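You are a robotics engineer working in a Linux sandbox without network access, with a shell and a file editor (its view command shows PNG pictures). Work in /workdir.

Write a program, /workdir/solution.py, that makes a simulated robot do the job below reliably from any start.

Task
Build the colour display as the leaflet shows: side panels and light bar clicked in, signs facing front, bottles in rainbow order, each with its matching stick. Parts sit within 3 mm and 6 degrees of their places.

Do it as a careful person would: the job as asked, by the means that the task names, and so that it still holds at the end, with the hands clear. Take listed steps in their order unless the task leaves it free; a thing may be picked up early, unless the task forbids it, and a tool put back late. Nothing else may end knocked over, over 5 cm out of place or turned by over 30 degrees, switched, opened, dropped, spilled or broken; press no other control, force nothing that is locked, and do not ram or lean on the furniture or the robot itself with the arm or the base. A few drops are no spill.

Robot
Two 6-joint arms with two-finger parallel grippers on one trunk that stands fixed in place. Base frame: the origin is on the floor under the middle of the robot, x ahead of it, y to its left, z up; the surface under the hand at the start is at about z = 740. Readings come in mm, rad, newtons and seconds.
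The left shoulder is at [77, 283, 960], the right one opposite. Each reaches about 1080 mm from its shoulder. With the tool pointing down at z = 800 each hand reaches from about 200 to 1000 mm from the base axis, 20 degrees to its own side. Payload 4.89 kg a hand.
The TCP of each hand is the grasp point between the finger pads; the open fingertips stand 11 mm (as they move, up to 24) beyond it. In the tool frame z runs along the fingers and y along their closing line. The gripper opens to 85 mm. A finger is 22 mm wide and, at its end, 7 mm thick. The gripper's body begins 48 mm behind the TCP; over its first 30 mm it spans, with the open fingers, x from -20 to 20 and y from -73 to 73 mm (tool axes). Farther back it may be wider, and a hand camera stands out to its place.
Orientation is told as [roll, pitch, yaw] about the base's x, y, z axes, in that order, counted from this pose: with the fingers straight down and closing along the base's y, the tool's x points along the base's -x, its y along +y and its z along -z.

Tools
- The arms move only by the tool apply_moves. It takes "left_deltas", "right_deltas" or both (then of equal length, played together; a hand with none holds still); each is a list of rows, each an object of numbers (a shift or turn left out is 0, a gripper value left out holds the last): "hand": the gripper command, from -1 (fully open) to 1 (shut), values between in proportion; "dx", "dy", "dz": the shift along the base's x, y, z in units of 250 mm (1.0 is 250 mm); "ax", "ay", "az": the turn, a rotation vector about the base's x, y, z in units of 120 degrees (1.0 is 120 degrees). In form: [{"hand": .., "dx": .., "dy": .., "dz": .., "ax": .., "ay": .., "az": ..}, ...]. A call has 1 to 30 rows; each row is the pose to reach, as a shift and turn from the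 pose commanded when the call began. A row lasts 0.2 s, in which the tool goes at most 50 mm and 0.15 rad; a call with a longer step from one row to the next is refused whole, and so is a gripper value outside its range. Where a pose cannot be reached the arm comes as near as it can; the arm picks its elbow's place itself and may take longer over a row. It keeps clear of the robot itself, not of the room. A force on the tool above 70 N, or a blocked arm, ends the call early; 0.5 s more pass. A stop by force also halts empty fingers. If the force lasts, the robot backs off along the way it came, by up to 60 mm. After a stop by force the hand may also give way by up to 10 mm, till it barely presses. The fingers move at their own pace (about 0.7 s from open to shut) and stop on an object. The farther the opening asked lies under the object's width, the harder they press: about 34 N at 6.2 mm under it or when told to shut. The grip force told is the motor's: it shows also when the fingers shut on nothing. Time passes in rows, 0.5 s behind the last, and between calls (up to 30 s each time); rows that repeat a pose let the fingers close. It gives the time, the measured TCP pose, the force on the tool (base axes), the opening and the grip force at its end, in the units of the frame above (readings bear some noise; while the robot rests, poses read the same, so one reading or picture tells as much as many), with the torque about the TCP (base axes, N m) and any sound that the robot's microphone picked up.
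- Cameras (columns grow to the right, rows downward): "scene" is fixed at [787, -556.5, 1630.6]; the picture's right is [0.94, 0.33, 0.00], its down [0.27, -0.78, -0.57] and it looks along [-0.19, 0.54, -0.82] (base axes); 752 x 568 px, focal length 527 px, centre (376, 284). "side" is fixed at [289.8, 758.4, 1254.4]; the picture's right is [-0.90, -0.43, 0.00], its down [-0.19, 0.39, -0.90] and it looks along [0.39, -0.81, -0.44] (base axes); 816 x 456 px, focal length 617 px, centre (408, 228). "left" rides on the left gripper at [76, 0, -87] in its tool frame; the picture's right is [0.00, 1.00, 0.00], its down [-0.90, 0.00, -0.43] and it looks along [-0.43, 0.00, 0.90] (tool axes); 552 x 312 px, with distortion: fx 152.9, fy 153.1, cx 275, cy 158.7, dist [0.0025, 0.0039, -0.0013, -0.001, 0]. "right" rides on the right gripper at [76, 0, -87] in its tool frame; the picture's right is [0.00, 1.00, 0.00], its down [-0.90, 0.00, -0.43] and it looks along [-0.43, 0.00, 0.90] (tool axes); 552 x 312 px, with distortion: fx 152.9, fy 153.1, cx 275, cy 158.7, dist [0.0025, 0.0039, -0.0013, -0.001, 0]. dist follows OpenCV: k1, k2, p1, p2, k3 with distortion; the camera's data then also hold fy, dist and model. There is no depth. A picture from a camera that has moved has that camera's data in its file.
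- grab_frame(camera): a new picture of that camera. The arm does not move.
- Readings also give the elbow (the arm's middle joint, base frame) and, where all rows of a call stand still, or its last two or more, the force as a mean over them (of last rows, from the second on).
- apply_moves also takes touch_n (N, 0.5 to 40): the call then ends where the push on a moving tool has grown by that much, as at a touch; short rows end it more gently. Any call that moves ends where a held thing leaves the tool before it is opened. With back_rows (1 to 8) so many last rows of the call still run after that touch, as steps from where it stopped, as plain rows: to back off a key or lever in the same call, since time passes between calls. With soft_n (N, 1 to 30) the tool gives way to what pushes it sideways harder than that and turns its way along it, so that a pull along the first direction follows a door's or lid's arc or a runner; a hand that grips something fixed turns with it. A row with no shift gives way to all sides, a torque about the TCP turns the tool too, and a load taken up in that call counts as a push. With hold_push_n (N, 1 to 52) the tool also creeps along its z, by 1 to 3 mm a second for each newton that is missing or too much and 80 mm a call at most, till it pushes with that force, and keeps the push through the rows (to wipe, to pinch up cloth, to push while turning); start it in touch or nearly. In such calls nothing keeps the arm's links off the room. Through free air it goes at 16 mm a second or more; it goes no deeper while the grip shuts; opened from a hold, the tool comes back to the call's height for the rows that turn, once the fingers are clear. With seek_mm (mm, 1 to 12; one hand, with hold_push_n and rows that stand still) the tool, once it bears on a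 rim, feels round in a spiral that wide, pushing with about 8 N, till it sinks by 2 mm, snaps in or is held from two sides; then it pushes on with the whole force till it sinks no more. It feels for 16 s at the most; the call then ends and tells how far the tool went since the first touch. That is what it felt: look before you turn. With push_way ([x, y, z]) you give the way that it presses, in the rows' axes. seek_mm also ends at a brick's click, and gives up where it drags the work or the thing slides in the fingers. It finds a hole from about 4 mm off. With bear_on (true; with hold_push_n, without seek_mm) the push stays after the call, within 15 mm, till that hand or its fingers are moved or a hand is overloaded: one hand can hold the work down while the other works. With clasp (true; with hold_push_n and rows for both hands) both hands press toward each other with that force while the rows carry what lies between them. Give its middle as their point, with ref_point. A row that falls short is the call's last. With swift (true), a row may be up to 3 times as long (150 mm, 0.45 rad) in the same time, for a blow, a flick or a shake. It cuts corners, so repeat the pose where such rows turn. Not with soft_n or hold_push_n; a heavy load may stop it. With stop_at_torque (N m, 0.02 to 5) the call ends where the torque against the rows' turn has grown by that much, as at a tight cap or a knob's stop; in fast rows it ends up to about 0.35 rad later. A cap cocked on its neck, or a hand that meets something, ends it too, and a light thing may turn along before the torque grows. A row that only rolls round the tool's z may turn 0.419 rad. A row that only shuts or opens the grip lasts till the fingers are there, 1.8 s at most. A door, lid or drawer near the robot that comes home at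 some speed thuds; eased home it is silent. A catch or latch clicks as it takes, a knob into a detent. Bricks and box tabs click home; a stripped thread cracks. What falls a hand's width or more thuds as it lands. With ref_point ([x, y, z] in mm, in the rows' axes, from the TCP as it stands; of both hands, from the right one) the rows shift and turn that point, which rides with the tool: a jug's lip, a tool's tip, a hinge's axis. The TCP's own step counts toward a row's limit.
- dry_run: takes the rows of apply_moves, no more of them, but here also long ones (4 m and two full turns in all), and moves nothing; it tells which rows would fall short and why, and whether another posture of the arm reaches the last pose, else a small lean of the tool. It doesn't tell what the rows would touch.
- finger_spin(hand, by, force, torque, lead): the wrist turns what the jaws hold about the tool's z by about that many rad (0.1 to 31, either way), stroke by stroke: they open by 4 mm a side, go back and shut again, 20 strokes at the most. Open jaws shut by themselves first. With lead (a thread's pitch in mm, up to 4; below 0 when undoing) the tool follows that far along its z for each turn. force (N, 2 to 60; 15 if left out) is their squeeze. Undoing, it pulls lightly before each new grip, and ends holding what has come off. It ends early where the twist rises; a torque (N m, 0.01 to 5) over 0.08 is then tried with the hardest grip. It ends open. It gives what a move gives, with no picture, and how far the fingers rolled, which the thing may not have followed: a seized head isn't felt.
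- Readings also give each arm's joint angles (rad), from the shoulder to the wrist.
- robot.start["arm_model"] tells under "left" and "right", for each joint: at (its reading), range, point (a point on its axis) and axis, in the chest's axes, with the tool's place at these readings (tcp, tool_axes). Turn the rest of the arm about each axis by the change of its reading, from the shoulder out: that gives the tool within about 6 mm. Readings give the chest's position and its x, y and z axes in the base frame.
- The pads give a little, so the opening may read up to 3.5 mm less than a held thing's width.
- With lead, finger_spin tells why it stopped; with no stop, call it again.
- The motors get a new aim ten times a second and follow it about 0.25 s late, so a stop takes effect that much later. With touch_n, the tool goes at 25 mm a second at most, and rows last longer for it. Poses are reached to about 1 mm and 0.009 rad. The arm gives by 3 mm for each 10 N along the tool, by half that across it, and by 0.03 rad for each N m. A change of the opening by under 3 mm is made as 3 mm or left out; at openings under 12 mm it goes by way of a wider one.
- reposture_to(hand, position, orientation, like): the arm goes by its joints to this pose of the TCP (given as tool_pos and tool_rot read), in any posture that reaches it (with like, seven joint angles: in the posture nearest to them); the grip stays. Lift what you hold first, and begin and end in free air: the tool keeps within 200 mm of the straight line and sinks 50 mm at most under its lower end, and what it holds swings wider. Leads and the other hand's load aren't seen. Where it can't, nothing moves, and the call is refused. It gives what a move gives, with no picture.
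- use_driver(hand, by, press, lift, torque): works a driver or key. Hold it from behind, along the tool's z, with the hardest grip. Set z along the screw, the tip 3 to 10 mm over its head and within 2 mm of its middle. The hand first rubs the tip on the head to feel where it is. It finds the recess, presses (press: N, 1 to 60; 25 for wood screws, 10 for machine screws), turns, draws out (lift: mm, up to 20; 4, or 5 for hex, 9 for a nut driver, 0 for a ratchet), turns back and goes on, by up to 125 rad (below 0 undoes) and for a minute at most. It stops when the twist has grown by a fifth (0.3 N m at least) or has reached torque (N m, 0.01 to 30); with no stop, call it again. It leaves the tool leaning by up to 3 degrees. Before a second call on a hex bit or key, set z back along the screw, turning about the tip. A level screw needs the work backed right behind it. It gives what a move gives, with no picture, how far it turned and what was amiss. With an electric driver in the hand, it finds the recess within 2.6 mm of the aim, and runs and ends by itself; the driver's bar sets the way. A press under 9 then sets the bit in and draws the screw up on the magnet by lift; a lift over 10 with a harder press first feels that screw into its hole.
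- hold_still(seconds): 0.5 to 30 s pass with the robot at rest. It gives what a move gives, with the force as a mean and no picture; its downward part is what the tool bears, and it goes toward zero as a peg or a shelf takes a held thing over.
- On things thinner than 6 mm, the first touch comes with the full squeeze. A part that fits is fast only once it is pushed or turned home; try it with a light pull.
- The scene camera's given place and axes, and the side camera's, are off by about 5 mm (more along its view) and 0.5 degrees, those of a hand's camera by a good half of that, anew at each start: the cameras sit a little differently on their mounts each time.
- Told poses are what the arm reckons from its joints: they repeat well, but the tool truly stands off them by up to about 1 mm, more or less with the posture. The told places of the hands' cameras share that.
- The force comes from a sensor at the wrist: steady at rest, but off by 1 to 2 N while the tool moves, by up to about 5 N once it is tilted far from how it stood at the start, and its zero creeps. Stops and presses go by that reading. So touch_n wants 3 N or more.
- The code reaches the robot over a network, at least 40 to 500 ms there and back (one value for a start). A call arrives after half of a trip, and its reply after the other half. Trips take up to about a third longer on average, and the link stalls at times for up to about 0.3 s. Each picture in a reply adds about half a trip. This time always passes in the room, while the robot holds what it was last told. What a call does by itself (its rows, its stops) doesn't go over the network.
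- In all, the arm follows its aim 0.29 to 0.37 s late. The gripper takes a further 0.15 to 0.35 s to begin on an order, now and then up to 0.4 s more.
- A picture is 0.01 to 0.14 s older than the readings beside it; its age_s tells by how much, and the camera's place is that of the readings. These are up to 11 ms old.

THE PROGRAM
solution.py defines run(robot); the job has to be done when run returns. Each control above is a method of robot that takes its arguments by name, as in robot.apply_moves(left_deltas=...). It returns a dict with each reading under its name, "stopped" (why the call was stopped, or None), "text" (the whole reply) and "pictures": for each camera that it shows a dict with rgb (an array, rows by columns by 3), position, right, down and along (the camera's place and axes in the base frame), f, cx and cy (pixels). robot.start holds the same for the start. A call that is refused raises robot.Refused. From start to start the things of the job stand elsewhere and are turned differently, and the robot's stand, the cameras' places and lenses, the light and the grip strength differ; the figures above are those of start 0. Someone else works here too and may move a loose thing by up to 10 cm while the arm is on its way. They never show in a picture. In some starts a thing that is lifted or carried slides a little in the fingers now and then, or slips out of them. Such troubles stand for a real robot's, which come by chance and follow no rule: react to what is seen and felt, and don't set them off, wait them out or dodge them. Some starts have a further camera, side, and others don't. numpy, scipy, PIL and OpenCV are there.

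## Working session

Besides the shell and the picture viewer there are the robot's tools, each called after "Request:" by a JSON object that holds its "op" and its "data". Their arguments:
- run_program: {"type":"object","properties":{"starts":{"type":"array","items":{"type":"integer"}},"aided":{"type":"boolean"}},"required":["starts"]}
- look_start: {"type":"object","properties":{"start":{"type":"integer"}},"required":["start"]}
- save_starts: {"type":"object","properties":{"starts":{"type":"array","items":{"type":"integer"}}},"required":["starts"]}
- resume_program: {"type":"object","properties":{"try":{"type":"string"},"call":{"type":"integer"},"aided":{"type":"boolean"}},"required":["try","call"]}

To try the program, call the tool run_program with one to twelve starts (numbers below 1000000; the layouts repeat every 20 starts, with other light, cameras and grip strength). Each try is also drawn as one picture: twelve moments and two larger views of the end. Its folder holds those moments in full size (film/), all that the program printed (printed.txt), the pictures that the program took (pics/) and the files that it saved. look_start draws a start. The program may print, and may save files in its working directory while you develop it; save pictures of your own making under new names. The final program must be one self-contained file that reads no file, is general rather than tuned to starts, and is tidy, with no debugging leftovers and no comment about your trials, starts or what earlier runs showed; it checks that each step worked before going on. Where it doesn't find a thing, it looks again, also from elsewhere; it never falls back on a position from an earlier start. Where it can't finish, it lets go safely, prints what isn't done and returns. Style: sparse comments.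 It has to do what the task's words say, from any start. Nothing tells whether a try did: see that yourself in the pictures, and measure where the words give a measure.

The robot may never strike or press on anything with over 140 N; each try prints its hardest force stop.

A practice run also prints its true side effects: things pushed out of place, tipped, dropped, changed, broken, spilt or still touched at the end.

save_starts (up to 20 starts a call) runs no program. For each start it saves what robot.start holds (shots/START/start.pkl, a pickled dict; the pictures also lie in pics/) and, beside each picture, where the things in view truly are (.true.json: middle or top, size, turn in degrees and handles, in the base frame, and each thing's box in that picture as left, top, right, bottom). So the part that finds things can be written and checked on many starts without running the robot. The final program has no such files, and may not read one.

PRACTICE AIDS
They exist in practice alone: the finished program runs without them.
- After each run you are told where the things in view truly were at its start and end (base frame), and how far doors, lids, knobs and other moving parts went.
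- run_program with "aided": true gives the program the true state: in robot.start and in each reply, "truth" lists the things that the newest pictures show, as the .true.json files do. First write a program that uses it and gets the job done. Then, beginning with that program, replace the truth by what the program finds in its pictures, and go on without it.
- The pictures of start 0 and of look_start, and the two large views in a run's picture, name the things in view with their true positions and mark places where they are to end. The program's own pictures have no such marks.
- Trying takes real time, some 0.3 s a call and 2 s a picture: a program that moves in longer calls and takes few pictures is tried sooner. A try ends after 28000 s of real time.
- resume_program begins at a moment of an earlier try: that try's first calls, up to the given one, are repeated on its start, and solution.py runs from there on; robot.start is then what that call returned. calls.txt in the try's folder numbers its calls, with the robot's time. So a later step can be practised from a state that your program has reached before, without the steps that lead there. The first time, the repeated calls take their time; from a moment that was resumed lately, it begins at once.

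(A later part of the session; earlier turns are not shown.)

```bash
cd /workdir; sed -n 1,420p src/e_job.py
```

```text
# ---------------------------------------------------------------- the job

# the leaflet leans behind the kit
BACKDROP = Shape([Solid(None, np.r_[grid((200, 340), across(480), 0), grid(340, across(480), 260)])])
BOARD = Shape([box(None, (-113, 172), (-387, 387), (-9, -1))])
FIELD = np.arange(-220, 225, 4), np.arange(-480, 480, 4)
OVER_BOARD = [(-30, -150, 175, -10), (90, 80, 175, 10), (-30, 200, 155, -10), (90, 270, 175, 0), (-30, 350, 155, -10)]
BEFORE_BOARD = [(-110, 330, 130, 10), (-130, 190, 110, 0), (-110, 60, 130, 10)]
# slant, depth, opening
HOOKS = [(35, 3, 16), (35, 8, 20), (35, 14, 24), (35, 22, 30), (25, 14, 20), (25, 22, 24), (45, 8, 22), (45, 14, 28)]
FALLEN = [pose(yaw=yaw) @ pose(**side) for yaw in range(0, 360, 12)
          for side in ({}, {"roll": 90}, {"pitch": 90}, {"pitch": -90}, {"pitch": 180})]


class Job:
    def __init__(self, robot):
        self.robot = robot
        self.hands = [Hand(robot, "left"), Hand(robot, "right")]
        self.base = Part("base", BASE, None, (0, 0, 0), 0)
        self.parts = leaflet(self.base)
        self.board, self.holders, self.first_sight = [], [], None
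        self.done = set()

    # ---- getting about

    def other(self, hand):
        return self.hands[hand is self.hands[0]]

    def things(self, without=None):
        parts = [p for p in [self.base] + self.parts if p is not without and p.pose is not None]
        return [(p.shape, p.pose) for p in parts] + self.holders

    def ground(self, without, margin, extra=()):
        return Ground(self.things(without) + list(extra), self.base.pose[2, 3], margin)

    def travel(self, hand, goal, exact=True):
        """Goes to the goal by a low way that is clear of the known things. An inexact goal may be raised."""
        ground = self.ground(hand.part, 10, [(BACKDROP, self.base.pose)])
        body = np.r_[hand.shape.skin[::7], gripper(2 * round(hand.opening / 2)).skin[::7]]
        if hand.part:
            body = np.r_[hand.shape.skin[::7], apply(inv(hand.grip), hand.part.shape.skin[::3])]

        def lift(T, clearance=max(20, hand.slack)):
            return max(0, ground.lift(apply(T, body)) + clearance)

        if not exact:
            goal = moved(goal, UP * lift(goal))
        front, ways = -self.base.pose[:3, 0], []
        for first, last in product((0, 45, 90, 135) if hand.part else (0, 90), repeat=2):
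            a, b = moved(hand.aim, first * front), moved(goal, last * front)
            way = [hand.aim] + line(hand.aim, a, 12) + line(a, b, 12) + line(b, goal, 12)
            at = np.array([T[:3, 3] for T in way])
            run = np.r_[0, norm(np.diff(at[:, :2], axis=0), axis=1).cumsum()]
            needed = at[:, 2] + [lift(T) for T in way]
            heights = (needed - 2 * np.maximum(abs(run - run[:, None]) - 12, 0)).max(1)
            cost = len(way) * (heights.mean() - at[:, 2].min() + 40) + 10 * heights.max()
            ways.append((cost, [moved(T, UP * (z - T[2, 3])) for T, z in zip(way, heights)]))
        way = min(ways, key=lambda w: w[0])[1]
        path = line(hand.aim, way[0], 40) + [way[0]]
        for T, after in zip(way, way[1:] + way[-1:]):
            shift, turn = gap(path[-1], after)
            if norm(shift) > 40 or norm(turn) > 0.12 or T is way[-1]:
                path += line(path[-1], T, 45)
        hand.follow(path + [way[-1]] + line(way[-1], goal, 30) + [goal], exact)

    def park(self, hand):
        spot = self.base.pose @ pose((-130, 480 * hand.outward, 220)) @ DOWN
        if norm(gap(spot, hand.pose)[0]) > 50:
            self.travel(hand, spot, exact=False)

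    def back_off(self, hand, by=60):
        hand.shift(UP * by)
        hand.settle()

    def by_nearness(self, *poses):
        return sorted(self.hands, key=lambda h: max(norm(T[:2, 3] - h.shoulder) for T in poses) + 120 * h.dazzled)

    # ---- looking

    def view(self, hand, reply=None):
        reply = reply or self.robot.grab_frame(camera=hand.side)
        return View(reply["pictures"][hand.side], hand, [(h.shape, h.pose) for h in self.hands])

    def look(self, hand, at, pitch=-10, yaw=0):
        """A picture with the shut fingers at this place in the base's frame."""
        hand.opening = 0
        self.travel(hand, self.base.pose @ pose(at, pitch=pitch, yaw=yaw) @ DOWN, exact=False)
        return self.view(hand)

    def look_round(self, hand, part, offsets):
        points = apply(inv(self.base.pose) @ part.pose, part.shape.skin)
        top = np.r_[points[:, :2].mean(0), points[:, 2].max()]
        return [self.look(hand, top + (x, y * hand.outward, z), yaw=yaw * hand.outward) for x, y, z, yaw in offsets]

    def survey(self, hand, spots=OVER_BOARD):
        self.park(self.other(hand))
        return [self.look(hand, (x, y * hand.outward, z), pitch) for x, y, z, pitch in spots]

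    def find_base(self):
        views = [self.view(hand, self.robot.start) for hand in self.hands]
        places = grid(np.arange(300, 1000, 10), np.arange(-500, 500, 10), 765)
        for x in (500, 700, None):
            found = Evidence(BASE, views, []).search(
                places, [pose(yaw=yaw) for yaw in range(-90, 90, 10)], (5, 5, 0, 0, 0, 3))
            fits = [refine(BASE, found[0][0] @ pose(yaw=yaw), [view], [], (8, 8, 8, 0, 0, 3))
                    for view in views for yaw in (0, 180)]
            T, share = max(fits, key=lambda f: f[1])
            if share > 0.6:
                self.base.pose = T
                return
            for hand in self.hands if x else ():
                hand.follow(line(hand.aim, pose((x, 200 * hand.outward, 1080)) @ DOWN, 40), exact=False)
                views.append(self.view(hand))
        raise Failed("the base isn't to be seen")

    def calibrate(self, hand):
        self.park(self.other(hand))
        side = hand.outward
        views = [self.look(hand, (0, 100 * side, 215), 15)]
        self.base.pose = refine(BASE, self.base.pose, views, [], (8, 8, 8, 0, 0, 3), reaches=(7, 4, 2))[0]
        for rise in (0, 25):
            spots = [(0, 50 * side, 22, 0), (10, -20 * side, -25, 0), (0, 60, 0, 90), (0, -60, 0, -90)]
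            views += [self.look(hand, (x, y, 100 + rise), pitch, yaw) for x, y, pitch, yaw in spots]
            self.base.pose, share = calibrate(hand, views, self.base.pose)
            hand.dazzled = np.mean([view.dazzled for view in views]) > 0.5
            if share > (0.35 if hand.dazzled else 0.7):
                return views
        raise Failed("the %s camera doesn't show the base clearly" % hand.side)

    def measure(self, part, T, views):
        """The pose near T that fits the pictures best, and the share of its edges that they show."""
        others = self.things(part)
        if tilt(T) > 12 or abs(T[2, 3] - self.base.pose[2, 3] - part.stand) > 3.5:
            T, share = refine(part.shape, T, views, others, (3, 3, 3, 8, 8, 4 * part.play[2]), T @ pose(part.pivot))
            axis = max(np.r_[T[:3, :3].T, -T[:3, :3].T], key=lambda a: a[2])
            pivot = pose(apply(T, part.pivot))
            flat = moved(pivot, turn=np.cross(axis, UP)) @ inv(pivot) @ T
            return favour_first([refine(part.shape, flat, views, others, (2, 2, 2, 0.5, 0.5, 3), pivot), (T, share)],
                                0.05)
        upright = pose((*T[:2, 3], self.base.pose[2, 3] + part.stand), yaw=heading(T))
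        starts = [upright @ pose((0, 0, 0), *lean) for lean in part.leans]
        return favour_first([refine(part.shape, T, views, others, (2, 2, 0.3, *part.play)) for T in starts])

    def evidence(self, part, shape, views):
        before = None if part.home is None else Evidence(shape, *self.first_sight)
        return Evidence(shape, views, [thing for thing in self.things(part) if thing[0].marks], before)

    def standing(self, part, views):
        """Fits and ratings of the part as it stands somewhere on the board."""
        level = part.stand + part.shape.marks[0][2][:, 2].mean()
        evidence = self.evidence(part, part.shape, views)
        guesses = evidence.search(
            apply(self.base.pose, grid(*FIELD, level)), [self.base.pose @ pose(yaw=yaw) for yaw in part.turns],
            (3, 3, 0, 0, 0, 3 * (len(part.turns) > 1)))
        guesses = [T @ pose(yaw=yaw) for T, rating in guesses[:2] if rating > 0.2 for yaw in {0, 180} & {*part.turns}]
        return [(*self.measure(part, T, views), evidence.rate(T[None])[0]) for T in guesses]

    def lying(self, part, views):
        """Fits and ratings of the part in any pose in which it rests on something."""
        ground, places = self.ground(part, 5), apply(self.base.pose, grid(*FIELD, np.arange(-7, 200, 5)))
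        places = places[ground.depths(places) > -max(40, 10 + np.median(part.size))]
        places = places[::13 if isinstance(part, Header) else 1]
        for shape in (part.shape, *part.other_looks):
            evidence = self.evidence(part, shape, views)
            guesses = [evidence.roam(*guess) for guess in evidence.search(places, FALLEN, (3, 3, 3, 10, 10, 10))]
            fits = [self.close_in(part, T, views) for T, rating in guesses if rating > 0.25]
            if shape is part.shape:
                fits += [self.measure(part, part.seat @ pose(at), views)
                         for at in ((0, 0, 0), *grid((0, 4, 8), 0, part.depth))]
            for T, share in fits:
                floating = ramp(ground.fall(apply(T, shape.skin)), 12, 14)
                yield T, share, evidence.rate(np.array(part.flips(T))).max() - 0.05 - 0.4 * floating

    def close_in(self, part, T, views, by=0):
        """Measures from a guess, which may be the wrong way round or slid along the part; `by` favours the guess."""
        T, share = favour_first([self.measure(part, self.measure(part, T, views)[0], views) for T in part.flips(T)], by)
        if share > 0.25 and part.size[1] > 100:
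            slides = sorted(range(-42, 43, 7), key=abs)
            T = favour_first([self.measure(part, T @ pose((0, y, 0)), views) for y in slides], by)[0]
        return favour_first([self.measure(part, T, views) for T in part.flips(T)], by) if share > 0.15 else (T, share)

    def buried(self, part, T):
        """The share of the part that this pose puts inside other things or under the table."""
        points = apply(T, part.shape.skin[::5])
        inside = points[:, 2] < self.base.pose[2, 3] - 12
        for shape, S in self.things(part) + self.board:
            for solid in shape.solids:
                inside |= (apply(inv(S), points) @ solid.planes[:, :3].T + solid.planes[:, 3]).max(1) < -1.5
        return inside.mean()

    def spot(self, part, views, fallen, least):
        """Seeks the part all over the board; tells whether it was found."""
        found = [*self.standing(part, views), *(self.lying(part, views) if fallen else ())]
        found = [f for f in found if f[2] > 0.1 and self.buried(part, f[0]) < 0.42]
        T, share, rating = max(found, key=lambda f: f[1] + f[2], default=(None, 0, 0))
        part.found = share + rating > least
        if part.found:
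            part.pose = part.right_way_round(T, views)
        return part.found

    def take_stock(self):
        self.find_base()
        views, surveys = [], []
        for hand in self.hands:
            views += self.calibrate(hand)
            surveys += self.survey(hand)
        self.board = [(BOARD, self.base.pose)]
        for part in sorted(self.parts, key=lambda p: -len(p.shape.skin)):
            if not self.spot(part, views + surveys, False, 0.55):
                self.attempt(self.seek, part, 1)
            if part.found and part.holder:
                self.holders.append((part.holder, part.pose))
        panels = [p for p in self.parts[:2] if p.found]
        for panel, T in zip(panels, sorted((p.pose for p in panels), key=lambda T: T[1, 3])):
            panel.pose = T
        self.first_sight = surveys, [thing for thing in self.things() if thing[0].marks]

    def seek(self, part):
        """Finds a part that isn't where it was: first round there, then everywhere."""
        views = []
        if part.pose is not None:
            hand = self.by_nearness(part.pose)[0]
            self.park(self.other(hand))
            x, y, _ = apply(inv(self.base.pose) @ part.pose, part.middle)
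            views += [self.look(hand, (x + dx, y + dy * hand.outward, 130), yaw=yaw * hand.outward)
                      for dx, dy, yaw in ((-30, -90, 0), (80, -20, 0), (60, 50, -90), (0, 90, 0))]
            self.follow_board(views, self.base)
            if self.spot(part, views, True, 1):
                return
        views += [view for hand in self.hands for view in self.survey(hand, OVER_BOARD + BEFORE_BOARD)]
        if not self.spot(part, views, True, 0.8):
            part.tries -= 3
            raise Failed("it isn't to be seen")

    def follow_board(self, views, on):
        """The base slides easily and takes along what is on it."""
        others = self.things(self.base)
        T, share = refine(BASE, self.base.pose, views, others, (2, 2, 0.4, 0, 0, 0.3))
        if share < 0.6:
            T, share = favour_first([(T, share), refine(BASE, self.base.pose, views, others, (8, 8, 0.4, 0, 0, 3),
                                                        reaches=(12, 8, 5, 3, 2, 1.5))])
        if share > 0.4:
            slide = T @ inv(self.base.pose)
            for part in self.done | {self.base}:
                part.pose = slide @ part.pose
        if on is not self.base:
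            T, share = refine(on.shape, on.pose, views, self.things(on), (1, 1, 0.4, 0, 0, 0.2))
            if share > 0.4:
                on.pose = T

    def inspect_grip(self, hand):
        """Has the other hand look at how the held part sits in the fingers; gives the views."""
        part, eye = hand.part, self.other(hand)
        views = [self.view(hand)]
        x, y, z = apply(inv(self.base.pose) @ part.pose, part.middle)
        eye.opening = 0
        for dx, dy, roll, pitch in ((-20, 165, -25, 0), (-130, 130, -20, -20)):
            at = (x + dx, y + dy * eye.outward, z + 50)
            self.travel(eye, self.base.pose @ pose(at, roll * eye.outward, pitch) @ DOWN, exact=False)
            views.append(self.view(eye))
        self.park(eye)
        self.follow_board(views, part.on)
        self.fit_grip(hand, views, (2, 0.2, 3, 0.4, 4, 0.2), (0, -6, 6), 0.35)
        if part.home is not None and hand.reaches(moved(part.home @ hand.grip, 60 * UP)):
            hand.source = part.home @ hand.grip
        if part.on is not self.base and not self.check(part.on, views):
            self.done.discard(part.on)
            raise Failed("the %s has come off" % part.on.name)
        return views

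    def fit_grip(self, hand, views, spread, turns, least):
        """Fits how the held part sits in the fingers; it may have slid down or turned between them."""
        part, pads = hand.part, hand.pose @ pose((0, 0, 12))
        guesses = [(pads @ pose(pitch=turn) @ inv(pads) @ part.pose, spread) for turn in turns]
        guesses += [(moved(part.pose, -slide * UP), np.maximum(spread, (0, 0, 2, 0, 0, 0)))
                    for slide in np.arange(4, max(17, hand.slack + 2), 4)]
        others, wide = self.things(part), np.multiply(spread, (4, 1, 3, 1, 1, 1))
        fits = [refine(part.shape, T, views, others, spread, pads, (3, 2, 1.5, 1.5)) for T, spread in guesses]
        if len(views) > 1:
            fits += [refine(part.shape, T, views, others, wide, pads, (14, 10, 7, 4, 2, 1.5)) for T, _ in guesses[::3]]
        T, share = favour_first(fits)
        if share > least:
            part.pose, hand.grip = T, inv(T) @ hand.pose

    # ---- taking

    def plan(self, part):
        """A hand, a turn of the part's frame, a grip and an opening that serve where it stands and at its seat."""
        ground = self.ground(part, 0)
        opened, roomy = (gripper(2 * round(part.width / 2) + more).skin for more in (8, 14))
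        for hand in self.by_nearness(part.pose, part.seat) if tilt(part.pose) < 40 else ():
            self.park(self.other(hand))
            options = []
            for turn, grip in product(part.alike, part.grips):
                take, put = part.pose @ pose(yaw=turn) @ grip, part.seat @ grip
                twists = [heading(T @ DOWN) + 20 * hand.outward for T in (take, put)]
                tight = max(0, ground.lift(apply(take, roomy)))
                cost = 50 * tight + 3 * tilt(grip @ DOWN) + max(map(abs, twists)) + 2 * abs(turn) * (turn < 180)
                if ground.lift(apply(take, opened)) < 8 and (part.missed(take) < 2 or part.in_holder()):
                    options.append((cost, turn, grip, take, put, tight))
            for _, turn, grip, take, put, tight in sorted(options, key=lambda o: o[0])[:3]:
                if hand.reaches(moved(take, 45 * UP), take, blend(take, moved(put, 90 * UP), 0.5),
                                moved(put, (part.depth + 25) * UP), put):
                    return hand, turn, grip, part.width + (8 if tight else 14)
        return None

    def take(self, part):
        """Looks at the part from close by and grips it, unless it turns out to be in its seat."""
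        plan = self.plan(part)
        if not plan:
            return self.take_fallen(part)
        hand, turn, grip, opening = plan
        part.pose = part.pose @ pose(yaw=turn)
        aside = -90 if abs(grip[1, 1]) > 0.5 else 0
        views = self.look_round(hand, part, [(-10, aside, 60, 0)])
        hand.opening = opening
        self.travel(hand, part.pose @ moved(grip, 60 * UP), exact=False)
        views.append(self.view(hand))
        self.follow_board(views, self.base)
        T, share = self.measure(part, part.pose, views)
        if share < (0.2 if hand.dazzled else 0.7 if isinstance(part, Shelf) else 0.42):
            raise Failed("it isn't where it was")
        part.pose, part.home = T, T if part.home is None else part.home
        if part.in_seat() and not part.clicks:
            return None
        if tilt(T) < 3:
            square = pose(apply(T, (0, 0, grip[2, 3] - 12)), yaw=heading(T)) @ pose((0, 0, 12 - grip[2, 3]))
            # the fingers square a thin part, any other keeps its lean
            T, grip = (square, grip) if part.width < 10 else (T, inv(T) @ square @ grip)
        part.misses.append(T @ grip)
        above = T @ moved(grip, 40 * UP)
        hand.follow(line(hand.aim, above, 20) + [above])
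        if hand.shift(-40 * T[:3, 2], 5, touch_n=8):
            raise Failed("the fingers met something")
        hand.close_on(part, grip, part.width)
        if isinstance(part, Shelf) and self.measure(part, T, [self.view(hand)])[1] < 0.6 * share:
            hand.let_go()
            raise Failed("it was moved")
        hand.shift(20 * UP, 6)
        return hand

    def take_fallen(self, part):
        """Picks up a part that lies, and passes it to the other hand's proper grip."""
        giver = self.by_nearness(part.pose)[0]
        taker = self.other(giver)
        self.park(taker)
        views = self.look_round(giver, part, [(70, 20, 60, -90), (50, -20, 70, 0), (-70, 40, 45, 0), (-40, -60, 60, 0)])
        T, share = self.close_in(part, part.pose, views, 0.04)
        if share < 0.3:
            raise Failed("it isn't where it was")
        part.pose = part.right_way_round(T, views)
        for *way, path in self.ways_to_raise(part):
            if giver.reaches(moved(path[0], 60 * UP), *path[::3], path[-1]):
                self.raise_edge(giver, part, *way, path)
                return self.bring(giver)
        for _, tool, width, askew, T, meeting, grip in self.ways_to_pass(giver, part)[:30]:
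            path = [moved(tool, 60 * UP), tool]
            if grip is None and giver.reaches(*path):
                self.pinch(giver, part, T, tool, width, askew)
                giver.source = self.roomy_place(giver)
                part.shunts += 1
                raise Failed("it had to be laid where there is more room")
            if (grip is not None and giver.reaches(*path, meeting @ inv(T) @ tool)
                    and taker.reaches(meeting @ grip @ pose((0, 0, -250)))):
                self.pinch(giver, part, T, tool, width, askew)
                return self.pass_over(giver, meeting, grip)
        part.shunts += 1
        self.drag(giver, part)
        raise Failed("it had to be drawn to where there is more room")

    def approach(self, hand, part, tool):
        """Feels along the tool to a little beyond this pose; gives the length of that way and whether it touched."""
        ground, back = self.ground(part, 5), 35
        while back < 140 and ground.lift(apply(tool @ pose((0, 0, -back)), gripper(hand.opening).skin)) > -10:
            back += 10
        part.misses.append(tool)
        self.travel(hand, tool @ pose((0, 0, -back)))
        return back, hand.shift((back + 4) * tool[:3, 2], 2.2, touch_n=4)

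    def pinch(self, hand, part, T, tool, width, askew):
        """Grips the part just over what it lies on and lifts it."""
        hand.opening = 2 * round(width / 2) + 8
        back, touched = self.approach(hand, part, tool)
        if touched:
            hand.shift(-tool[:3, 2] * (0.4 + fingertip(width) - fingertip(width + 8)))
        hand.close_on(part, inv(T) @ hand.pose, width, 1.5 if askew else None)
        self.lift_out(hand, (35 - back) * tool[:3, 2] + 25 * UP, 7.5)

    def lift_out(self, hand, by, margin):
        """Lifts the held part and draws it out from under the shelf."""
        part = hand.part
        hand.shift(by, 6)
        near, = self.surroundings(part, (0,))
        roof = Ground([thing for thing in self.things(part) if thing[0] is SHELF], 0, margin)
        body = np.r_[apply(part.pose, part.shape.skin[::3]), apply(hand.pose, hand.shape.skin[::10])]

        def cost(way):
            bumps = [max(0, near.lift(body + share * way)) for share in np.linspace(0.2, 1, 7)]
            return 100 * (roof.lift(body + way) > 15) + 10 * np.mean(bumps) + 0.3 * norm(way)

        ways = [apply(pose(yaw=yaw), (length, 0, 0)) for length in range(0, 76, 15) for yaw in range(0, 360, 45)]
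        hand.shift(min(ways, key=cost), 3, touch_n=3)
        hand.settle()

    def ways_to_raise(self, part):
        """Paths that pinch an edge at a slant and raise it till the part lies along the fingers, best first.

        Each comes after its place on the rim, the opening and the grip in which it ends.
        """
        (near, close, wide), starts = self.surroundings(part, (0, 2.5, 5)), []
        for place, (slant, depth, opening), yaw in product(part.rims(), HOOKS, (0, 180)):
            rim, body = part.pose @ place, gripper(opening).skin[::3]
            tool = hook(rim, slant, depth, opening, yaw)
            if tilt(tool @ DOWN) < 57 and close.lift(apply(tool, body)) < 1 and part.missed(place) < 2:
                tight = np.clip(wide.lift(apply(tool, body)) + 2, 0, (8, 200)) @ (4, 1.5)
                cost = (slant + 8 * max(0, slant - 38) - 3 * depth + tight + 70 * abs(rim[2, 0])
                        + 0.2 * abs(heading(tool @ DOWN)) + 0.5 * abs(apply(inv(place), part.middle)[0]))
                starts.append((cost + 80 * part.missed(place), place, slant, depth, opening, yaw))
```

```bash
cd /workdir; sed -n 420,830p src/e_job.py; cat src/z_dev.py
```

```text
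                starts.append((cost + 80 * part.missed(place), place, slant, depth, opening, yaw))
        for _, place, slant, depth, opening, yaw in sorted(starts, key=lambda s: s[0])[:80]:
            T, rim, jammed = part.pose, part.pose @ place, 0
            path = [hook(rim, slant, depth, opening, yaw)]
            for slant in range(slant - 5, -1, -5):
                core = apply(T, part.core)
                foot = pose(core[(near.depths(core).clip(max=-2) + 0.05 * core @ rim[:3, 2]).argmax()])
                T = moved(foot, turn=np.radians(5) * rim[:3, 0]) @ inv(foot) @ T
                jammed = max(jammed, (near.depths(apply(T, part.core)) > 8).mean())
                path.append(hook(T @ place, slant, depth + 4, part.width, yaw))
            if jammed < 0.02 and max(near.lift(apply(tool, gripper(8).skin[::3])) for tool in path) < 1:
                yield place, opening, inv(T) @ path[-1], path

    def raise_edge(self, hand, part, place, opening, grip, path):
        part.misses.append(place)
        hand.opening, inward = opening, 7 * (part.pose @ place)[:3, 2]
        touched = self.approach(hand, part, moved(path[0], -inward))[1]
        hand.shift(inward + 0.6 * touched * UP, 3, touch_n=15)
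        hand.open(0)
        hand.play([T for a, b in zip([hand.aim] + path[1:], path[1:]) for T in line(a, b, 5)], touch_n=15)
        hand.close_on(part, grip, part.width)
        self.lift_out(hand, 15 * UP, 20)

    def ways_to_drag(self, part):
        """Shifts that take the part past everything to where the fingers have room, each after its cost."""
        near, wide = self.surroundings(part, (0, 2.5))
        core = apply(part.pose, part.core)
        core = core[near.depths(core) <= max(0, np.median(near.depths(core)))]
        pinches = [(apply(tool, gripper(2 * round(np.ptp(points[:, 1]) / 2) + 8).skin[::7]), lever)
                   for tool, points, lever, _ in list(part.pinches())[::3]]
        pinches += [(apply(hook(part.pose @ place, *HOOKS[0], yaw), gripper(16).skin[::7]), 0)
                    for place in part.rims() for yaw in (0, 180)]
        along, ways = unit(part.pose[:3, part.size.argmax()] * (1, 1, 0)), []
        for yaw, length in product(range(0, 360, 30), (25, 45, 70, 100)):
            way = apply(pose(yaw=yaw), length * along)
            bump = max(near.lift(core + share * way) for share in np.linspace(0, 1, 12))
            tight = min((8 * max(0, wide.lift(body + way)) + 0.3 * lever for body, lever in pinches), default=0)
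            outside = abs(apply(inv(self.base.pose), core.mean(0) + way)[:2]) > (155, 400)
            ways.append((40 * max(0, bump) + tight + 100 * outside.any() + 0.2 * length
                         + 100 * part.missed(moved(part.pose, 25 * unit(way))), way))
        return sorted(ways, key=lambda w: w[0])

    def drag(self, hand, part):
        """Sets the shut fingertips on a part that can't be pinched and draws it into the open."""
        ground, own = self.surroundings(part, (0,))[0], Ground([(part.shape, part.pose)], 0, 0)
        skin, body = apply(part.pose, part.shape.skin), gripper(0).skin[::5]
        top, ways, options = skin[own.depths(skin) < 0.5], self.ways_to_drag(part)[:5], []
        for at, yaw, pitch in product(top[::1 + len(top) // 60], (0, 90 * hand.outward), (0, -20, -40)):
            tool = pose(at, pitch=pitch) @ pose(yaw=-yaw) @ DOWN @ pose((0, 0, -fingertip(0)))
            tool = moved(tool, UP * own.lift(apply(tool, body)))
            options += [(cost + norm(at - top.mean(0)) - pitch / 2 + 30 * part.missed(tool), tool, way)
                        for cost, way in ways
                        if max(ground.lift(apply(tool, body) + share * way) for share in np.linspace(0, 1, 8)) < 0]
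        for _, tool, way in sorted(options, key=lambda o: o[0])[:10]:
            if hand.reaches(moved(tool, 60 * UP), tool, moved(tool, way)):
                part.misses.append(moved(part.pose, 25 * unit(way)))
                hand.opening = 0
                self.approach(hand, part, tool)
                hand.shift(way, 3, hold_push_n=4, push_way=[0, 0, -1])
                return hand.settle()
        raise Failed("it lies where the fingers can't get at it")

    def surroundings(self, part, margins):
        level = self.base.pose[2, 3]
        x, _, z = apply(inv(self.base.pose) @ part.pose, part.shape.skin).T
        behind_part = self.base.pose @ pose((8 + max(0, (x - z / 2).max() - 200), 0, 0))
        return [Ground(self.things(part) + self.board + [(BACKDROP, behind_part if margin < 5 else self.base.pose)],
                       level - 10, margin, level + 68) for margin in margins]

    def roomy_place(self, hand):
        """The tool's pose for laying the held part on a free piece of the board."""
        part = hand.part
        grounds = [self.ground(part, margin) for margin in (2.5, 10, 17.5)]
        body = np.r_[apply(inv(hand.grip), part.shape.skin[::5]), hand.shape.skin[::20]]
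        lay = hand.source @ inv(hand.grip)
        x, y = lay[:2, part.size.argmax()]
        along_board = np.degrees(np.arctan(x / (y + 1e-9)))
        drop = self.base.pose[2, 3] - apply(hand.source, body)[:, 2].min()
        middle = apply(lay, part.middle)
        tools = [pose((*spot[:2], middle[2] + drop), yaw=yaw) @ pose(-middle) @ hand.source for yaw in (0, along_board)
                 for spot in apply(self.base.pose, grid(np.arange(-100, 131, 5), np.arange(-300, 301, 20), 0))]
        tools.sort(key=lambda T: 0.03 * norm(gap(hand.source, T)[0])
                   + np.clip([g.lift(apply(T, body)) for g in grounds], 0, 5) @ (20, 5, 3))
        return next((T for T in tools[:60:6] if hand.reaches(moved(T, 60 * UP), T)), hand.source)

    def ways_to_pinch(self, part):
        """Pinches for which there is room, best first: cost, the tool's pose, the width, how askew it is."""
        grounds, ways = self.surroundings(part, (0, 2.5, 5)), []
        for (pinch, points, lever, askew), yaw, aside in product(part.pinches(), (0, 180), (0, -2.5, 2.5)):
            tool, width = pinch @ pose((0, aside, 0), yaw=yaw), np.ptp(points[:, 1])
            body = apply(tool, gripper(2 * round(width / 2) + 8).skin[::3])
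            lift = max(0, grounds[0].lift(body))
            held = apply(inv(moved(pinch, UP * lift)) @ pinch, points)
            held = held[(abs(held[:, 0]) < 11) & (held[:, 2] < fingertip(width + 4))]
            touching = min((side * held[:, 1] > width / 2 - 1).sum() for side in (-1, 1))
            if touching > 2:
                tight = np.clip([g.lift(body) - lift for g in grounds[1:]], 0, 8) @ (10, 5)
                tool = moved(tool, UP * lift)
                cost = (tilt(tool @ DOWN) + 70 * abs(tool[2, 1]) + 0.2 * abs(heading(tool @ DOWN)) + 4 * lift + tight
                        + 600 / touching + 4 * abs(aside) + 0.5 * lever + 100 * part.missed(tool))
                ways.append((cost, tool, width, askew))
        return sorted(ways, key=lambda w: w[0])

    def ways_to_pass(self, giver, part):
        """The pinches, each with the part's frame now and at the meeting and the next grip (None: lay it aside)."""
        ground, ways = self.ground(part, 10), []
        for cost, tool, width, askew in self.ways_to_pinch(part)[:250]:
            if (askew < 0.25) == (part.shunts % 2 == 0):
                ways.append((cost + 250 * (1 + part.shunts), tool, width, askew, part.pose, None, None))
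            for turn, grip in product(part.alike[::max(1, len(part.alike) // 8)], part.grips + part.halfway):
                T = part.pose @ pose(yaw=turn)
                meeting, awkward = self.meeting(giver, part, inv(T) @ tool, grip, ground)
                if askew < 0.25 and awkward < 250:
                    ways.append((cost + awkward + 200 * askew, tool, width, askew, T, meeting, grip))
        return sorted(ways, key=lambda w: w[0])

    def meeting(self, giver, part, held, grip, ground):
        """A pose of the part in which both tools point down and at each other, and how awkward it is."""
        a, b = held[:3, 2], grip[:3, 2]
        # a little askew, so that half a turn of the giver's wrist stays short of its stop
        sideways = unit(np.array([0.2, -giver.outward, 0]))
        T = np.eye(4)
        if abs(a @ b) > 0.99:
            return T, np.inf
        T[:3, :3] = Rotation.align_vectors([-UP, sideways], [unit(a + b), unit(a - b)])[0].as_matrix()
        T[:3, 3] = (self.base.pose[0, 3] - 110, 0, self.base.pose[2, 3] + 90) - apply(T, (held + grip)[:3, 3] / 2)
        hands = [apply(T @ g, gripper(20).skin[::20]) for g in (held, grip)]
        T[2, 3] += max(0, ground.lift(np.concatenate(hands + [apply(T, part.shape.skin[::10])])) + 30)
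        room = cKDTree(hands[0]).query(hands[1])[0].min()
        twist, lean = (max(abs(angle(T @ g @ DOWN)) for g in (held, grip)) for angle in (heading, tilt))
        return T, (40 * max(0, 13 - room) + 3 * max(0, twist - 120) + 40 * max(0, lean - 56) + 60 * abs(a @ b)
                   + tilt(grip @ DOWN))

    def take_over(self, giver, taker, grip):
        part = giver.part
        views = [self.view(taker), self.view(giver)]
        pads = giver.pose @ pose((0, 0, 20))
        guesses = [part.pose, Evidence(part.shape, views, []).climb(part.pose, (1.5, 0.3, 1.5, 2, 5, 1), pads)[0]]
        guesses += [moved(part.pose, slide * pads[:3, 0]) for slide in across(39, 12)]
        T = favour_first([refine(part.shape, T, views, [], (2, 1, 2, 4, 6, 2), pads) for T in guesses], 0.08)[0]
        giver.grip = inv(T) @ giver.pose
        before = T @ grip @ pose((0, 0, -45))
        taker.follow(line(taker.aim, before, 20) + line(before, T @ grip, 10))
        taker.close_on(part, grip, part.width_in(grip))

    def pass_over(self, giver, meeting, grip):
        part, taker = giver.part, self.other(giver)
        self.travel(giver, meeting @ giver.grip)
        taker.opening = opening = part.width_in(grip) + 24
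        self.travel(taker, part.pose @ grip @ pose((0, 0, -70)))
        for tries_left in (2, 1, 0):
            try:
                self.take_over(giver, taker, grip)
                break
            except Failed:
                taker.shift(-60 * taker.aim[:3, 2])
                taker.open(opening)
                if not tries_left:
                    raise
        taker.source = pose(giver.source[:3, 3], yaw=heading(giver.source @ DOWN)) @ DOWN
        giver.let_go()
        giver.open(giver.width + 6)
        giver.shift(-60 * giver.aim[:3, 2])
        self.park(giver)
        return self.bring(taker)

    def bring(self, hand):
        """Passes a part on till a hand has it from above, and brings it over its seat; gives that hand."""
        part = hand.part
        if tilt(hand.grip @ DOWN) > 45:
            ground = self.ground(part, 10)
            ways = [(*self.meeting(hand, part, hand.grip, grip, ground), grip) for grip in part.grips + part.halfway]
            meeting, _, grip = min(ways, key=lambda way: way[1])
            return self.pass_over(hand, meeting, grip)
        self.travel(hand, moved(part.seat @ hand.grip, (part.depth + 30) * UP))
        views = self.inspect_grip(hand)
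        if isinstance(part, Header):
            T = part.right_way_round(part.pose, views)
            if norm(gap(T, part.pose)[1]) > 1:
                part.pose, hand.grip = T, inv(T) @ hand.pose
                return self.bring(hand)
        return hand

    # ---- putting

    def height(self, part):
        return gap(part.seat, part.pose)[0][2]

    def aim_foot(self, hand, offset, height):
        """The pose to command for the foot to be at this offset from its seat, given how the tool truly tilts."""
        part = hand.part
        foot = hand.aim[:3, 3] + hand.pose[:3, :3] @ inv(hand.grip)[:3, 3]
        shift = apply(part.seat, (*offset, 0)) - foot
        return moved(hand.aim, (*shift[:2], height - self.height(part)))

    def hover(self, hand):
        part = hand.part
        return moved(part.seat @ pose(pitch=part.lean_in) @ hand.grip, (part.depth + max(20, hand.slack)) * UP)

    def lower(self, hand, offset, start):
        """Feels down at this offset from the seat; gives the height over it at which the part stops."""
        hand.play(line(hand.aim, self.aim_foot(hand, offset, start), 10))
        hand.feel(self.height(hand.part) + hand.part.sink)
        return self.height(hand.part)

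    def feel_in(self, hand):
        """Dabs the part round its seat, likeliest place first, till it sinks in; False if it doesn't."""
        part = hand.part
        offsets = grid(across(3, 31), across(3, 31), 0)[:, :2]
        covers = np.prod(ramp(0.55, abs(offsets[:, None] - offsets), 0.5), axis=2)
        doubt = 1.9 - 1.0 * abs(hand.grip[:2, 1])
        belief = (1 + norm(offsets / doubt, axis=1) ** 2) ** -2.5
        start = self.height(part)
        for _ in range(9):
            height = self.lower(hand, offsets[(covers @ belief).argmax()], start)
            if height < part.depth - 3:
                return True
            if height > part.depth + 2:
                break
            missed = apply(inv(part.seat), part.pose[:3, 3])[:2]
            belief *= 1 - 0.9 * covers[norm(offsets - missed, axis=1).argmin()]
            start = height + 4
        return False

    def put(self, hand):
        part = hand.part
        self.travel(hand, self.hover(hand))
        views = [self.view(hand)]
        self.follow_board(views, part.on)
        if isinstance(part, (Stick, Bottle, Shelf)):
            self.fit_grip(hand, views, (0.5, 0.15, 0.3, 1, 0.7, 0.2), (0,), 0.5)
        hand.clicked = False
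        for _ in range(4):
            hand.play(line(hand.aim, self.hover(hand), 20))
            if self.feel_in(hand):
                return
            self.back_off(hand, 20)
            self.inspect_grip(hand)
        raise Failed("it doesn't go in")

    def click_in(self, hand):
        part = hand.part
        if part.sink > 0 and not hand.clicked:
            hand.press(24)
            hand.shift(UP * gap(hand.aim, hand.pose)[0], 5)
        hand.let_go()
        part.pose = part.seat
        self.back_off(hand)
        for y in (0, -50, 50) if isinstance(part, Bar) else (0, 0):
            if not hand.clicked:
                hand.opening = 0
                self.travel(hand, part.seat @ pose((0, y, 2 * part.middle[2] + 40), yaw=heading(hand.grip @ DOWN))
                            @ DOWN)
                hand.feel(25)
                proud = apply(inv(part.seat) @ hand.pose, (0, 0, fingertip(0)))[2] - 2 * part.middle[2]
                if abs(proud) > 5:
                    raise Failed("it isn't in its seat")
                hand.press(50)
                self.back_off(hand)

    def release(self, hand):
        part = hand.part
        if part.clicks:
            return self.click_in(hand)
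        if part.sink > 0 and self.height(part) > 2:
            hand.shift(-UP * (self.height(part) + 3), 1.5, touch_n=10)
        hand.let_go()
        part.pose = part.seat
        hand.shift(70 * (-hand.aim[:3, 2] if isinstance(part, Sign) else UP))
        hand.settle()

    def mount(self, part):
        if not part.found:
            self.seek(part)
        part.found = False
        hand = None if part.in_seat() and not part.clicks else self.take(part)
        if not hand:
            return True
        self.put(hand)
        self.release(hand)
        return (self.check(part, [self.view(hand)])
                or self.check(part, self.look_round(hand, part, [(-40, 60, 70, 0), (-40, -60, 70, 0)])))

    def stand_up(self, part):
        """Sweeps a part that leans in its slot upright, against the slot's wall, without gripping it."""
        hand = self.by_nearness(part.seat)[0]
        self.park(self.other(hand))

        def at(x, rise=0):
            tips = part.seat @ pose((x, 0, height + rise), pitch=pitch)
            return tips @ pose(yaw=-yaw * hand.outward) @ DOWN @ pose((0, 0, -fingertip(narrow)))

        for bias in (0, -1, 1, 0):
            height, pitch, yaw, hand.opening, narrow, strokes = part.sweeps[0]
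            self.travel(hand, at(0.5, 32))
            views = [self.view(hand)]
            self.follow_board(views, part.on)
            if self.check(part, views) and part.straight():
                return True
            if abs((inv(part.seat) @ part.pose)[1, 2]) > 0.06:
                height, pitch, yaw, hand.opening, narrow, strokes = part.sweeps[-1]
                self.travel(hand, at(0.5, 32))
            hand.follow([at(0.5, 20)] * 2)
            if not hand.feel(20, 4):
                hand.open(narrow)
                for x in np.add(strokes, bias):
                    hand.play(line(hand.aim, at(x), 1 if narrow < 10 else 2) + [at(x)], touch_n=4)
                hand.open(narrow + 10)
            self.back_off(hand, 29)
        return False

    def check(self, part, views):
        """Whether the pictures show the part in its seat."""
        others = self.things(part)
        fits = [refine(part.shape, part.seat @ pose((0, 0, 5), *lean) @ pose((0, 0, -5)), views, others,
                       (0.4, 0.4, 0.3, 0.7, 0.7, 0.2), reaches=(2, 1.5)) for lean in part.leans]
        part.pose, share = max(fits, key=lambda f: f[1])
        return part.clicks or (share > part.telling and part.in_seat())

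    def free_hands(self):
        """Sets whatever is held down where it came from and raises the hands."""
        for hand, other in (self.hands, self.hands[::-1]):
            if hand.part:
                with suppress(Failed):
                    self.park(other)
                    self.travel(hand, moved(hand.source, 30 * UP))
                with suppress(Failed):
                    hand.feel(200, 3)
                    hand.let_go()
            if hand.pose[2, 3] < self.base.pose[2, 3] + 200:
                self.back_off(hand)

    def attempt(self, action, part, tries):
        for _ in range(tries):
            try:
                if action(part):
                    return True
            except (Failed, self.robot.Refused) as trouble:
                print("%s: %s" % (part.name, trouble))
                self.free_hands()
        return False

    def review(self):
        """Looks the display over and strikes off the parts that turn out not to be in their seats."""
        views = []
        for hand in self.hands:
            self.park(self.other(hand))
            views += [self.look(hand, (x, y * hand.outward, z)) for x, y, z in ((-10, 50, 210), (-60, 170, 170))]
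        self.follow_board(views, self.parts[3] if self.parts[3] in self.done else self.base)
        self.done = {part for part in self.done if self.check(part, views)}

    def install(self, part):
        """Mounts the part, after what it rests on, while they have tries left; tells whether it is done."""
        needs = self.parts[:2] if isinstance(part, Shelf) else {part.on} - {self.base}
        while part not in self.done and part.tries > 0 and all(map(self.install, needs)):
            part.tries -= 1
            if self.attempt(self.mount, part, 1):
                self.done.add(part)
        return part in self.done

    def assemble(self):
        for part in self.parts:
            part.tries = 7
        for _, step in groupby(self.parts, lambda p: (type(p), p.on)):
            step = [part for part in step if part not in self.done]
            for part in step:
                self.install(part)
            if step and isinstance(step[0], Stick):
                for part in self.parts:
                    if part in self.done and part.sweeps and part.on is step[0].on:
                        self.attempt(self.stand_up, part, 2)

    def build(self):
        for hand in self.hands:
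            hand.settle()
        self.take_stock()
        for _ in range(3):
            self.assemble()
            for part in self.parts:
                if part in self.done and part.sweeps and not part.straight():
                    self.attempt(self.stand_up, part, 2)
            self.review()
            if not self.amiss():
                break
        for hand in self.hands:
            self.park(hand)

    def amiss(self):
        return [part.name for part in self.parts if not (part in self.done and part.straight())]


def run(robot):
    job = Job(robot)
    try:
        job.build()
    except (Failed, robot.Refused) as trouble:
        print("Stopped:", trouble)
        if job.base.pose is not None:
            job.free_hands()
    missing = job.amiss()
    print("Not done: " + ", ".join(missing) if missing else "The display is built.")


# ---- development overlay
import pickle, time, traceback
np.set_printoptions(precision=2,suppress=True,linewidth=200)
LOG=open('log.txt','w'); ST=dict(t=0,truth={},job=None,n=0); SH=[]
def log(*a): print('%.0f'%ST['t'],*a,file=LOG,flush=True)
def e6(T): return np.r_[T[:3,3],Rotation.from_matrix(T[:3,:3]).as_euler('xyz',degrees=True)].round(1)
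def tname(p): return {'shelf':'upper display shelf'}.get(p.name,p.name.replace(' bottle',' tester bottle').replace(' stick',' tester stick'))
def err(p,T=None):
    t=ST['truth'].get(tname(p)); T=p.pose if T is None else T
    if not t or T is None: return ''
    return 'ERR %s tilt %s/%.1f'%((apply(T,p.middle)-t['centre']).round(1),t['tilt'],tilt(T))
def wrap(cls,name,after=None,before=None):
    f=getattr(cls,name)
    def g(s,*a,**k):
        if before: before(s,*a,**k)
        r=f(s,*a,**k)
        if after: after(r,s,*a,**k)
        return r
    setattr(cls,name,g)
def truth(r):
    held=[tname(h.part) for h in ST['job'].hands if h.part] if ST['job'] else []
    for t in r.get('truth') or []:
        o=ST['truth'].get(t['name'])
        if o and t['name'] not in held and (norm(np.subtract(o['centre'],t['centre']))>2.5 or abs(o['tilt']-t['tilt'])>2): log('  MOVED',t['name'],np.subtract(t['centre'],o['centre']),t['yaw'],t['tilt'])
        ST['truth'][t['name']]=t
def onread(s,r):
    ST['t']=r['t']; s.F=np.array(r[s.side+'_wrist_force']); truth(r)
    x=[l[:110] for l in r['text'].split('\n') if not l.startswith(('left','right','chest','t:')) and 'as much as was asked' not in l and 'stops so far' not in l]
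    if x and r['t']: log('  SAYS',s.side,*x)
wrap(Hand,'read',before=onread)
def rel(p): return e6(inv(ST['job'].base.pose)@p.pose) if p.pose is not None else None
_view=Job.view
def view(s,hand,reply=None):
    reply=reply or s.robot.grab_frame(camera=hand.side); truth(reply)
    p=dict(reply['pictures'][hand.side]); p.update(name=len(SH),cam=hand.side,tp=hand.pose[:3,3],tR=hand.pose[:3,:3],w=hand.width,hands={g.side:(g.pose,g.width) for g in s.hands},truth=list(ST['truth'].values()),t=ST['t'],poses={q.name:q.pose for q in [s.base]+s.parts},mounts={g.side:(g.mount,g.balance) for g in s.hands})
    p['rgb']=cv2.imencode('.jpg',np.ascontiguousarray(np.asarray(p['rgb'],np.uint8)[...,::-1]),[1,96,cv2.IMWRITE_JPEG_SAMPLING_FACTOR,cv2.IMWRITE_JPEG_SAMPLING_FACTOR_444])[1].tobytes()
    SH.append(p); v=_view(s,hand,reply); v.name=p['name']; return v
Job.view=view
_refine=refine
def refine(shape,T,views,*a,**k):
    r=_refine(shape,T,views,*a,**k); who=[f.name for f in traceback.extract_stack() if f.name[0]!='<' and f.name!='g'][-2]
    if 'spot' not in [f.name for f in traceback.extract_stack()] or r[1]>.5: log('    fit',who,shape.solids[0].colour,[v.name for v in views][:4],e6(inv(T)@r[0]),'%.2f'%r[1])
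    return r
wrap(Job,'calibrate',lambda r,s,h:log('CAL',h.side,e6(s.base.pose),e6(h.mount),h.balance,h.dazzled))
wrap(Job,'spot',lambda r,s,p,*a:log('SPOT',p.name,r,rel(p),err(p)))
wrap(Evidence,'search',lambda r,s,*a:log('    search',[(e6(T).round().tolist(),round(float(q),2)) for T,q in r[:3]]))
wrap(Job,'mount',before=lambda s,p:log('MOUNT',p.name,rel(p)))
wrap(Job,'stand_up',before=lambda s,p:log('SWEEP',p.name,err(p)))
wrap(Job,'seek',before=lambda s,p:log('SEEK',p.name))
wrap(Job,'check',lambda r,s,p,v:log('  CHECK',p.name,r,e6(inv(p.seat)@p.pose),err(p)))
wrap(Hand,'close_on',lambda r,s,p,g,*a:log('  GRIP',s.side,p.name,s.width,rel(p),e6(g@DOWN),err(p)))
wrap(Hand,'let_go',before=lambda s,*a:s.part and log('  LETGO',s.part.name,e6(inv(s.part.seat)@s.part.pose),s.F,err(s.part)))
wrap(Hand,'play',lambda r,s,p,**k:r and not s.part and log('  STOP',s.side,s.F,gap(p[-1],s.pose)[0]))
wrap(Hand,'press',lambda r,s,f:log('  PRESS',f,s.F,s.pose[:3,3]))
wrap(Hand,'reaches',lambda r,s,*p:r or log('  NOREACH',s.side,[e6(T@DOWN).round().tolist() for T in (p[0],p[-1])]))
wrap(Hand,'arrived',lambda r,s,g:r or log('  OFF',s.side,e6(g@DOWN),*gap(g,s.pose),s.F))
wrap(Job,'lower',lambda r,s,h,o,st:log('  DAB',h.part.name,o,e6(inv(h.part.seat)@h.part.pose),h.F,err(h.part)))
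wrap(Job,'inspect_grip',lambda r,s,h:log('  INSPECT',h.part.name,e6(h.grip@DOWN),err(h.part)))
wrap(Job,'fit_grip',lambda r,s,h,*a:log('  HELD',h.part.name,e6(h.grip@DOWN),err(h.part)))
wrap(Job,'build',before=lambda s:ST.update(job=s))
_free=Job.free_hands
def free(s): log('TROUBLE',traceback.format_exc().strip().split('\n')[-1][:200],[f.name for f in traceback.extract_tb(__import__('sys').exc_info()[2]) if f.name!='g']); _free(s)
Job.free_hands=free
_att=Job.attempt
def att(s,action,part,tries):
    def safe(p):
        try: return action(p)
        except (Failed,s.robot.Refused): raise
        except Exception: log('BUG',*traceback.format_exc().split('\n')[-5:]); raise Failed('BUG')
    return _att(s,safe,part,tries)
Job.attempt=att
_print=print; SAID=set()
def print(*a,**k):
    if 'file' in k or a[0] not in SAID: SAID.add(a[0]); _print(*a,**k)
_run=run
def run(robot):
    try: _run(robot)
    except Exception: log('BUG',*traceback.format_exc().split('\n')[-5:]); print('BUG')
    finally: log('END',{k.replace(' tester',''):t['tilt'] for k,t in ST['truth'].items() if t['tilt']>1}); log('CPU',time.process_time()); pickle.dump(SH,open('shots.pkl','wb'))
def _w(w): return [round(w[0]),'w%.0f a%.1f'%w[2:4],e6(w[1]@DOWN).round()]+(['ASIDE'] if w[6] is None else [e6(w[5]@inv(w[4])@w[1]@DOWN).round(),e6(w[5]@w[6]@DOWN).round()])
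wrap(Job,'ways_to_pass',lambda r,s,g,p:log('  WAYS',g.side,rel(p),len(r),*(_w(r[0]) if r else [])))
wrap(Job,'roomy_place',lambda r,s,h:log('  WAYS aside',e6(inv(s.base.pose)@r@inv(h.grip))))
wrap(Hand,'shift',lambda r,s,by,*a,**k:'hold_push_n' in k and log('  WAYS drag',by,r,e6(inv(ST['job'].base.pose)@s.pose@DOWN),s.F))
wrap(Job,'raise_edge',before=lambda s,h,p,pl,op,g,path:log('  WAYS raise',h.side,op,pl[:3,3].round(),e6(inv(p.pose@pl)@path[0]).round(),e6(path[0]@DOWN).round(),len(path)))
__import__('warnings').filterwarnings('ignore','Gimbal')
```

```bash
cd /workdir; cp -r src /tmp/src_049; bash dev/mk.sh src/z_dev.py; cat dev/sum.py; cat dev/db.sh
```

```text
1812 solution.py
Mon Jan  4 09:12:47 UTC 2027
import sys,re,glob
for d in sorted(glob.glob('/workdir/runs/%s*'%sys.argv[1])):
    print('==',d.split('/')[-1]); dabs={}; tg={}
    for l in open(d+'/log.txt'):
        l=l.rstrip(); w=l.split()
        if len(w)<2: continue
        k=w[1]
        if k=='DAB': n=' '.join(l.split('[')[0].split()[2:]); dabs[n]=dabs.get(n,0)+1
        if (k=='CAL' and 'True' in l) or k in('TROUBLE','BUG','DROP','WAYS','INSPECT','NOREACH','OFF','END','STOP') or (k=='CHECK' and ' False ' in l) or (k=='SAYS' and 'snap' not in l) or (k=='SPOT' and (' False ' in l or int(w[0])>160)): print(re.sub(r' +',' ',l.replace('<run_path>.',''))[:170])
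    print('dabs',{k:v for k,v in dabs.items() if v>1})
    txt=open(d+'/log.txt').read(); print('sweeps',[(b.split()[0],len(re.findall('CHECK',re.split(r'MOUNT|fit follow_board white \[\d+,',b)[0]))-1) for b in txt.split('SWEEP')[1:] if len(re.findall('CHECK',re.split(r'MOUNT|fit follow_board white \[\d+,',b)[0]))!=2-('header' in b[:9])], txt.count('SWEEP'))
# db.sh "CHANCE args" SEED NPARTS
cd /workdir; cat dev/z_drop.py > /tmp/c.py; cat >> /tmp/c.py <<F
CHANCE=dict($1); SEED=$2
def build(s):
    ST['job']=s
    for h in s.hands: h.settle()
    s.take_stock()
    for q in s.parts: q.tries=${4:-30}
    for q in s.parts[:$3]:
        s.install(q); log('RESULT',q.name,q in s.done)
Job.build=build
F
bash dev/mk.sh src/z_dev.py /tmp/c.py
```

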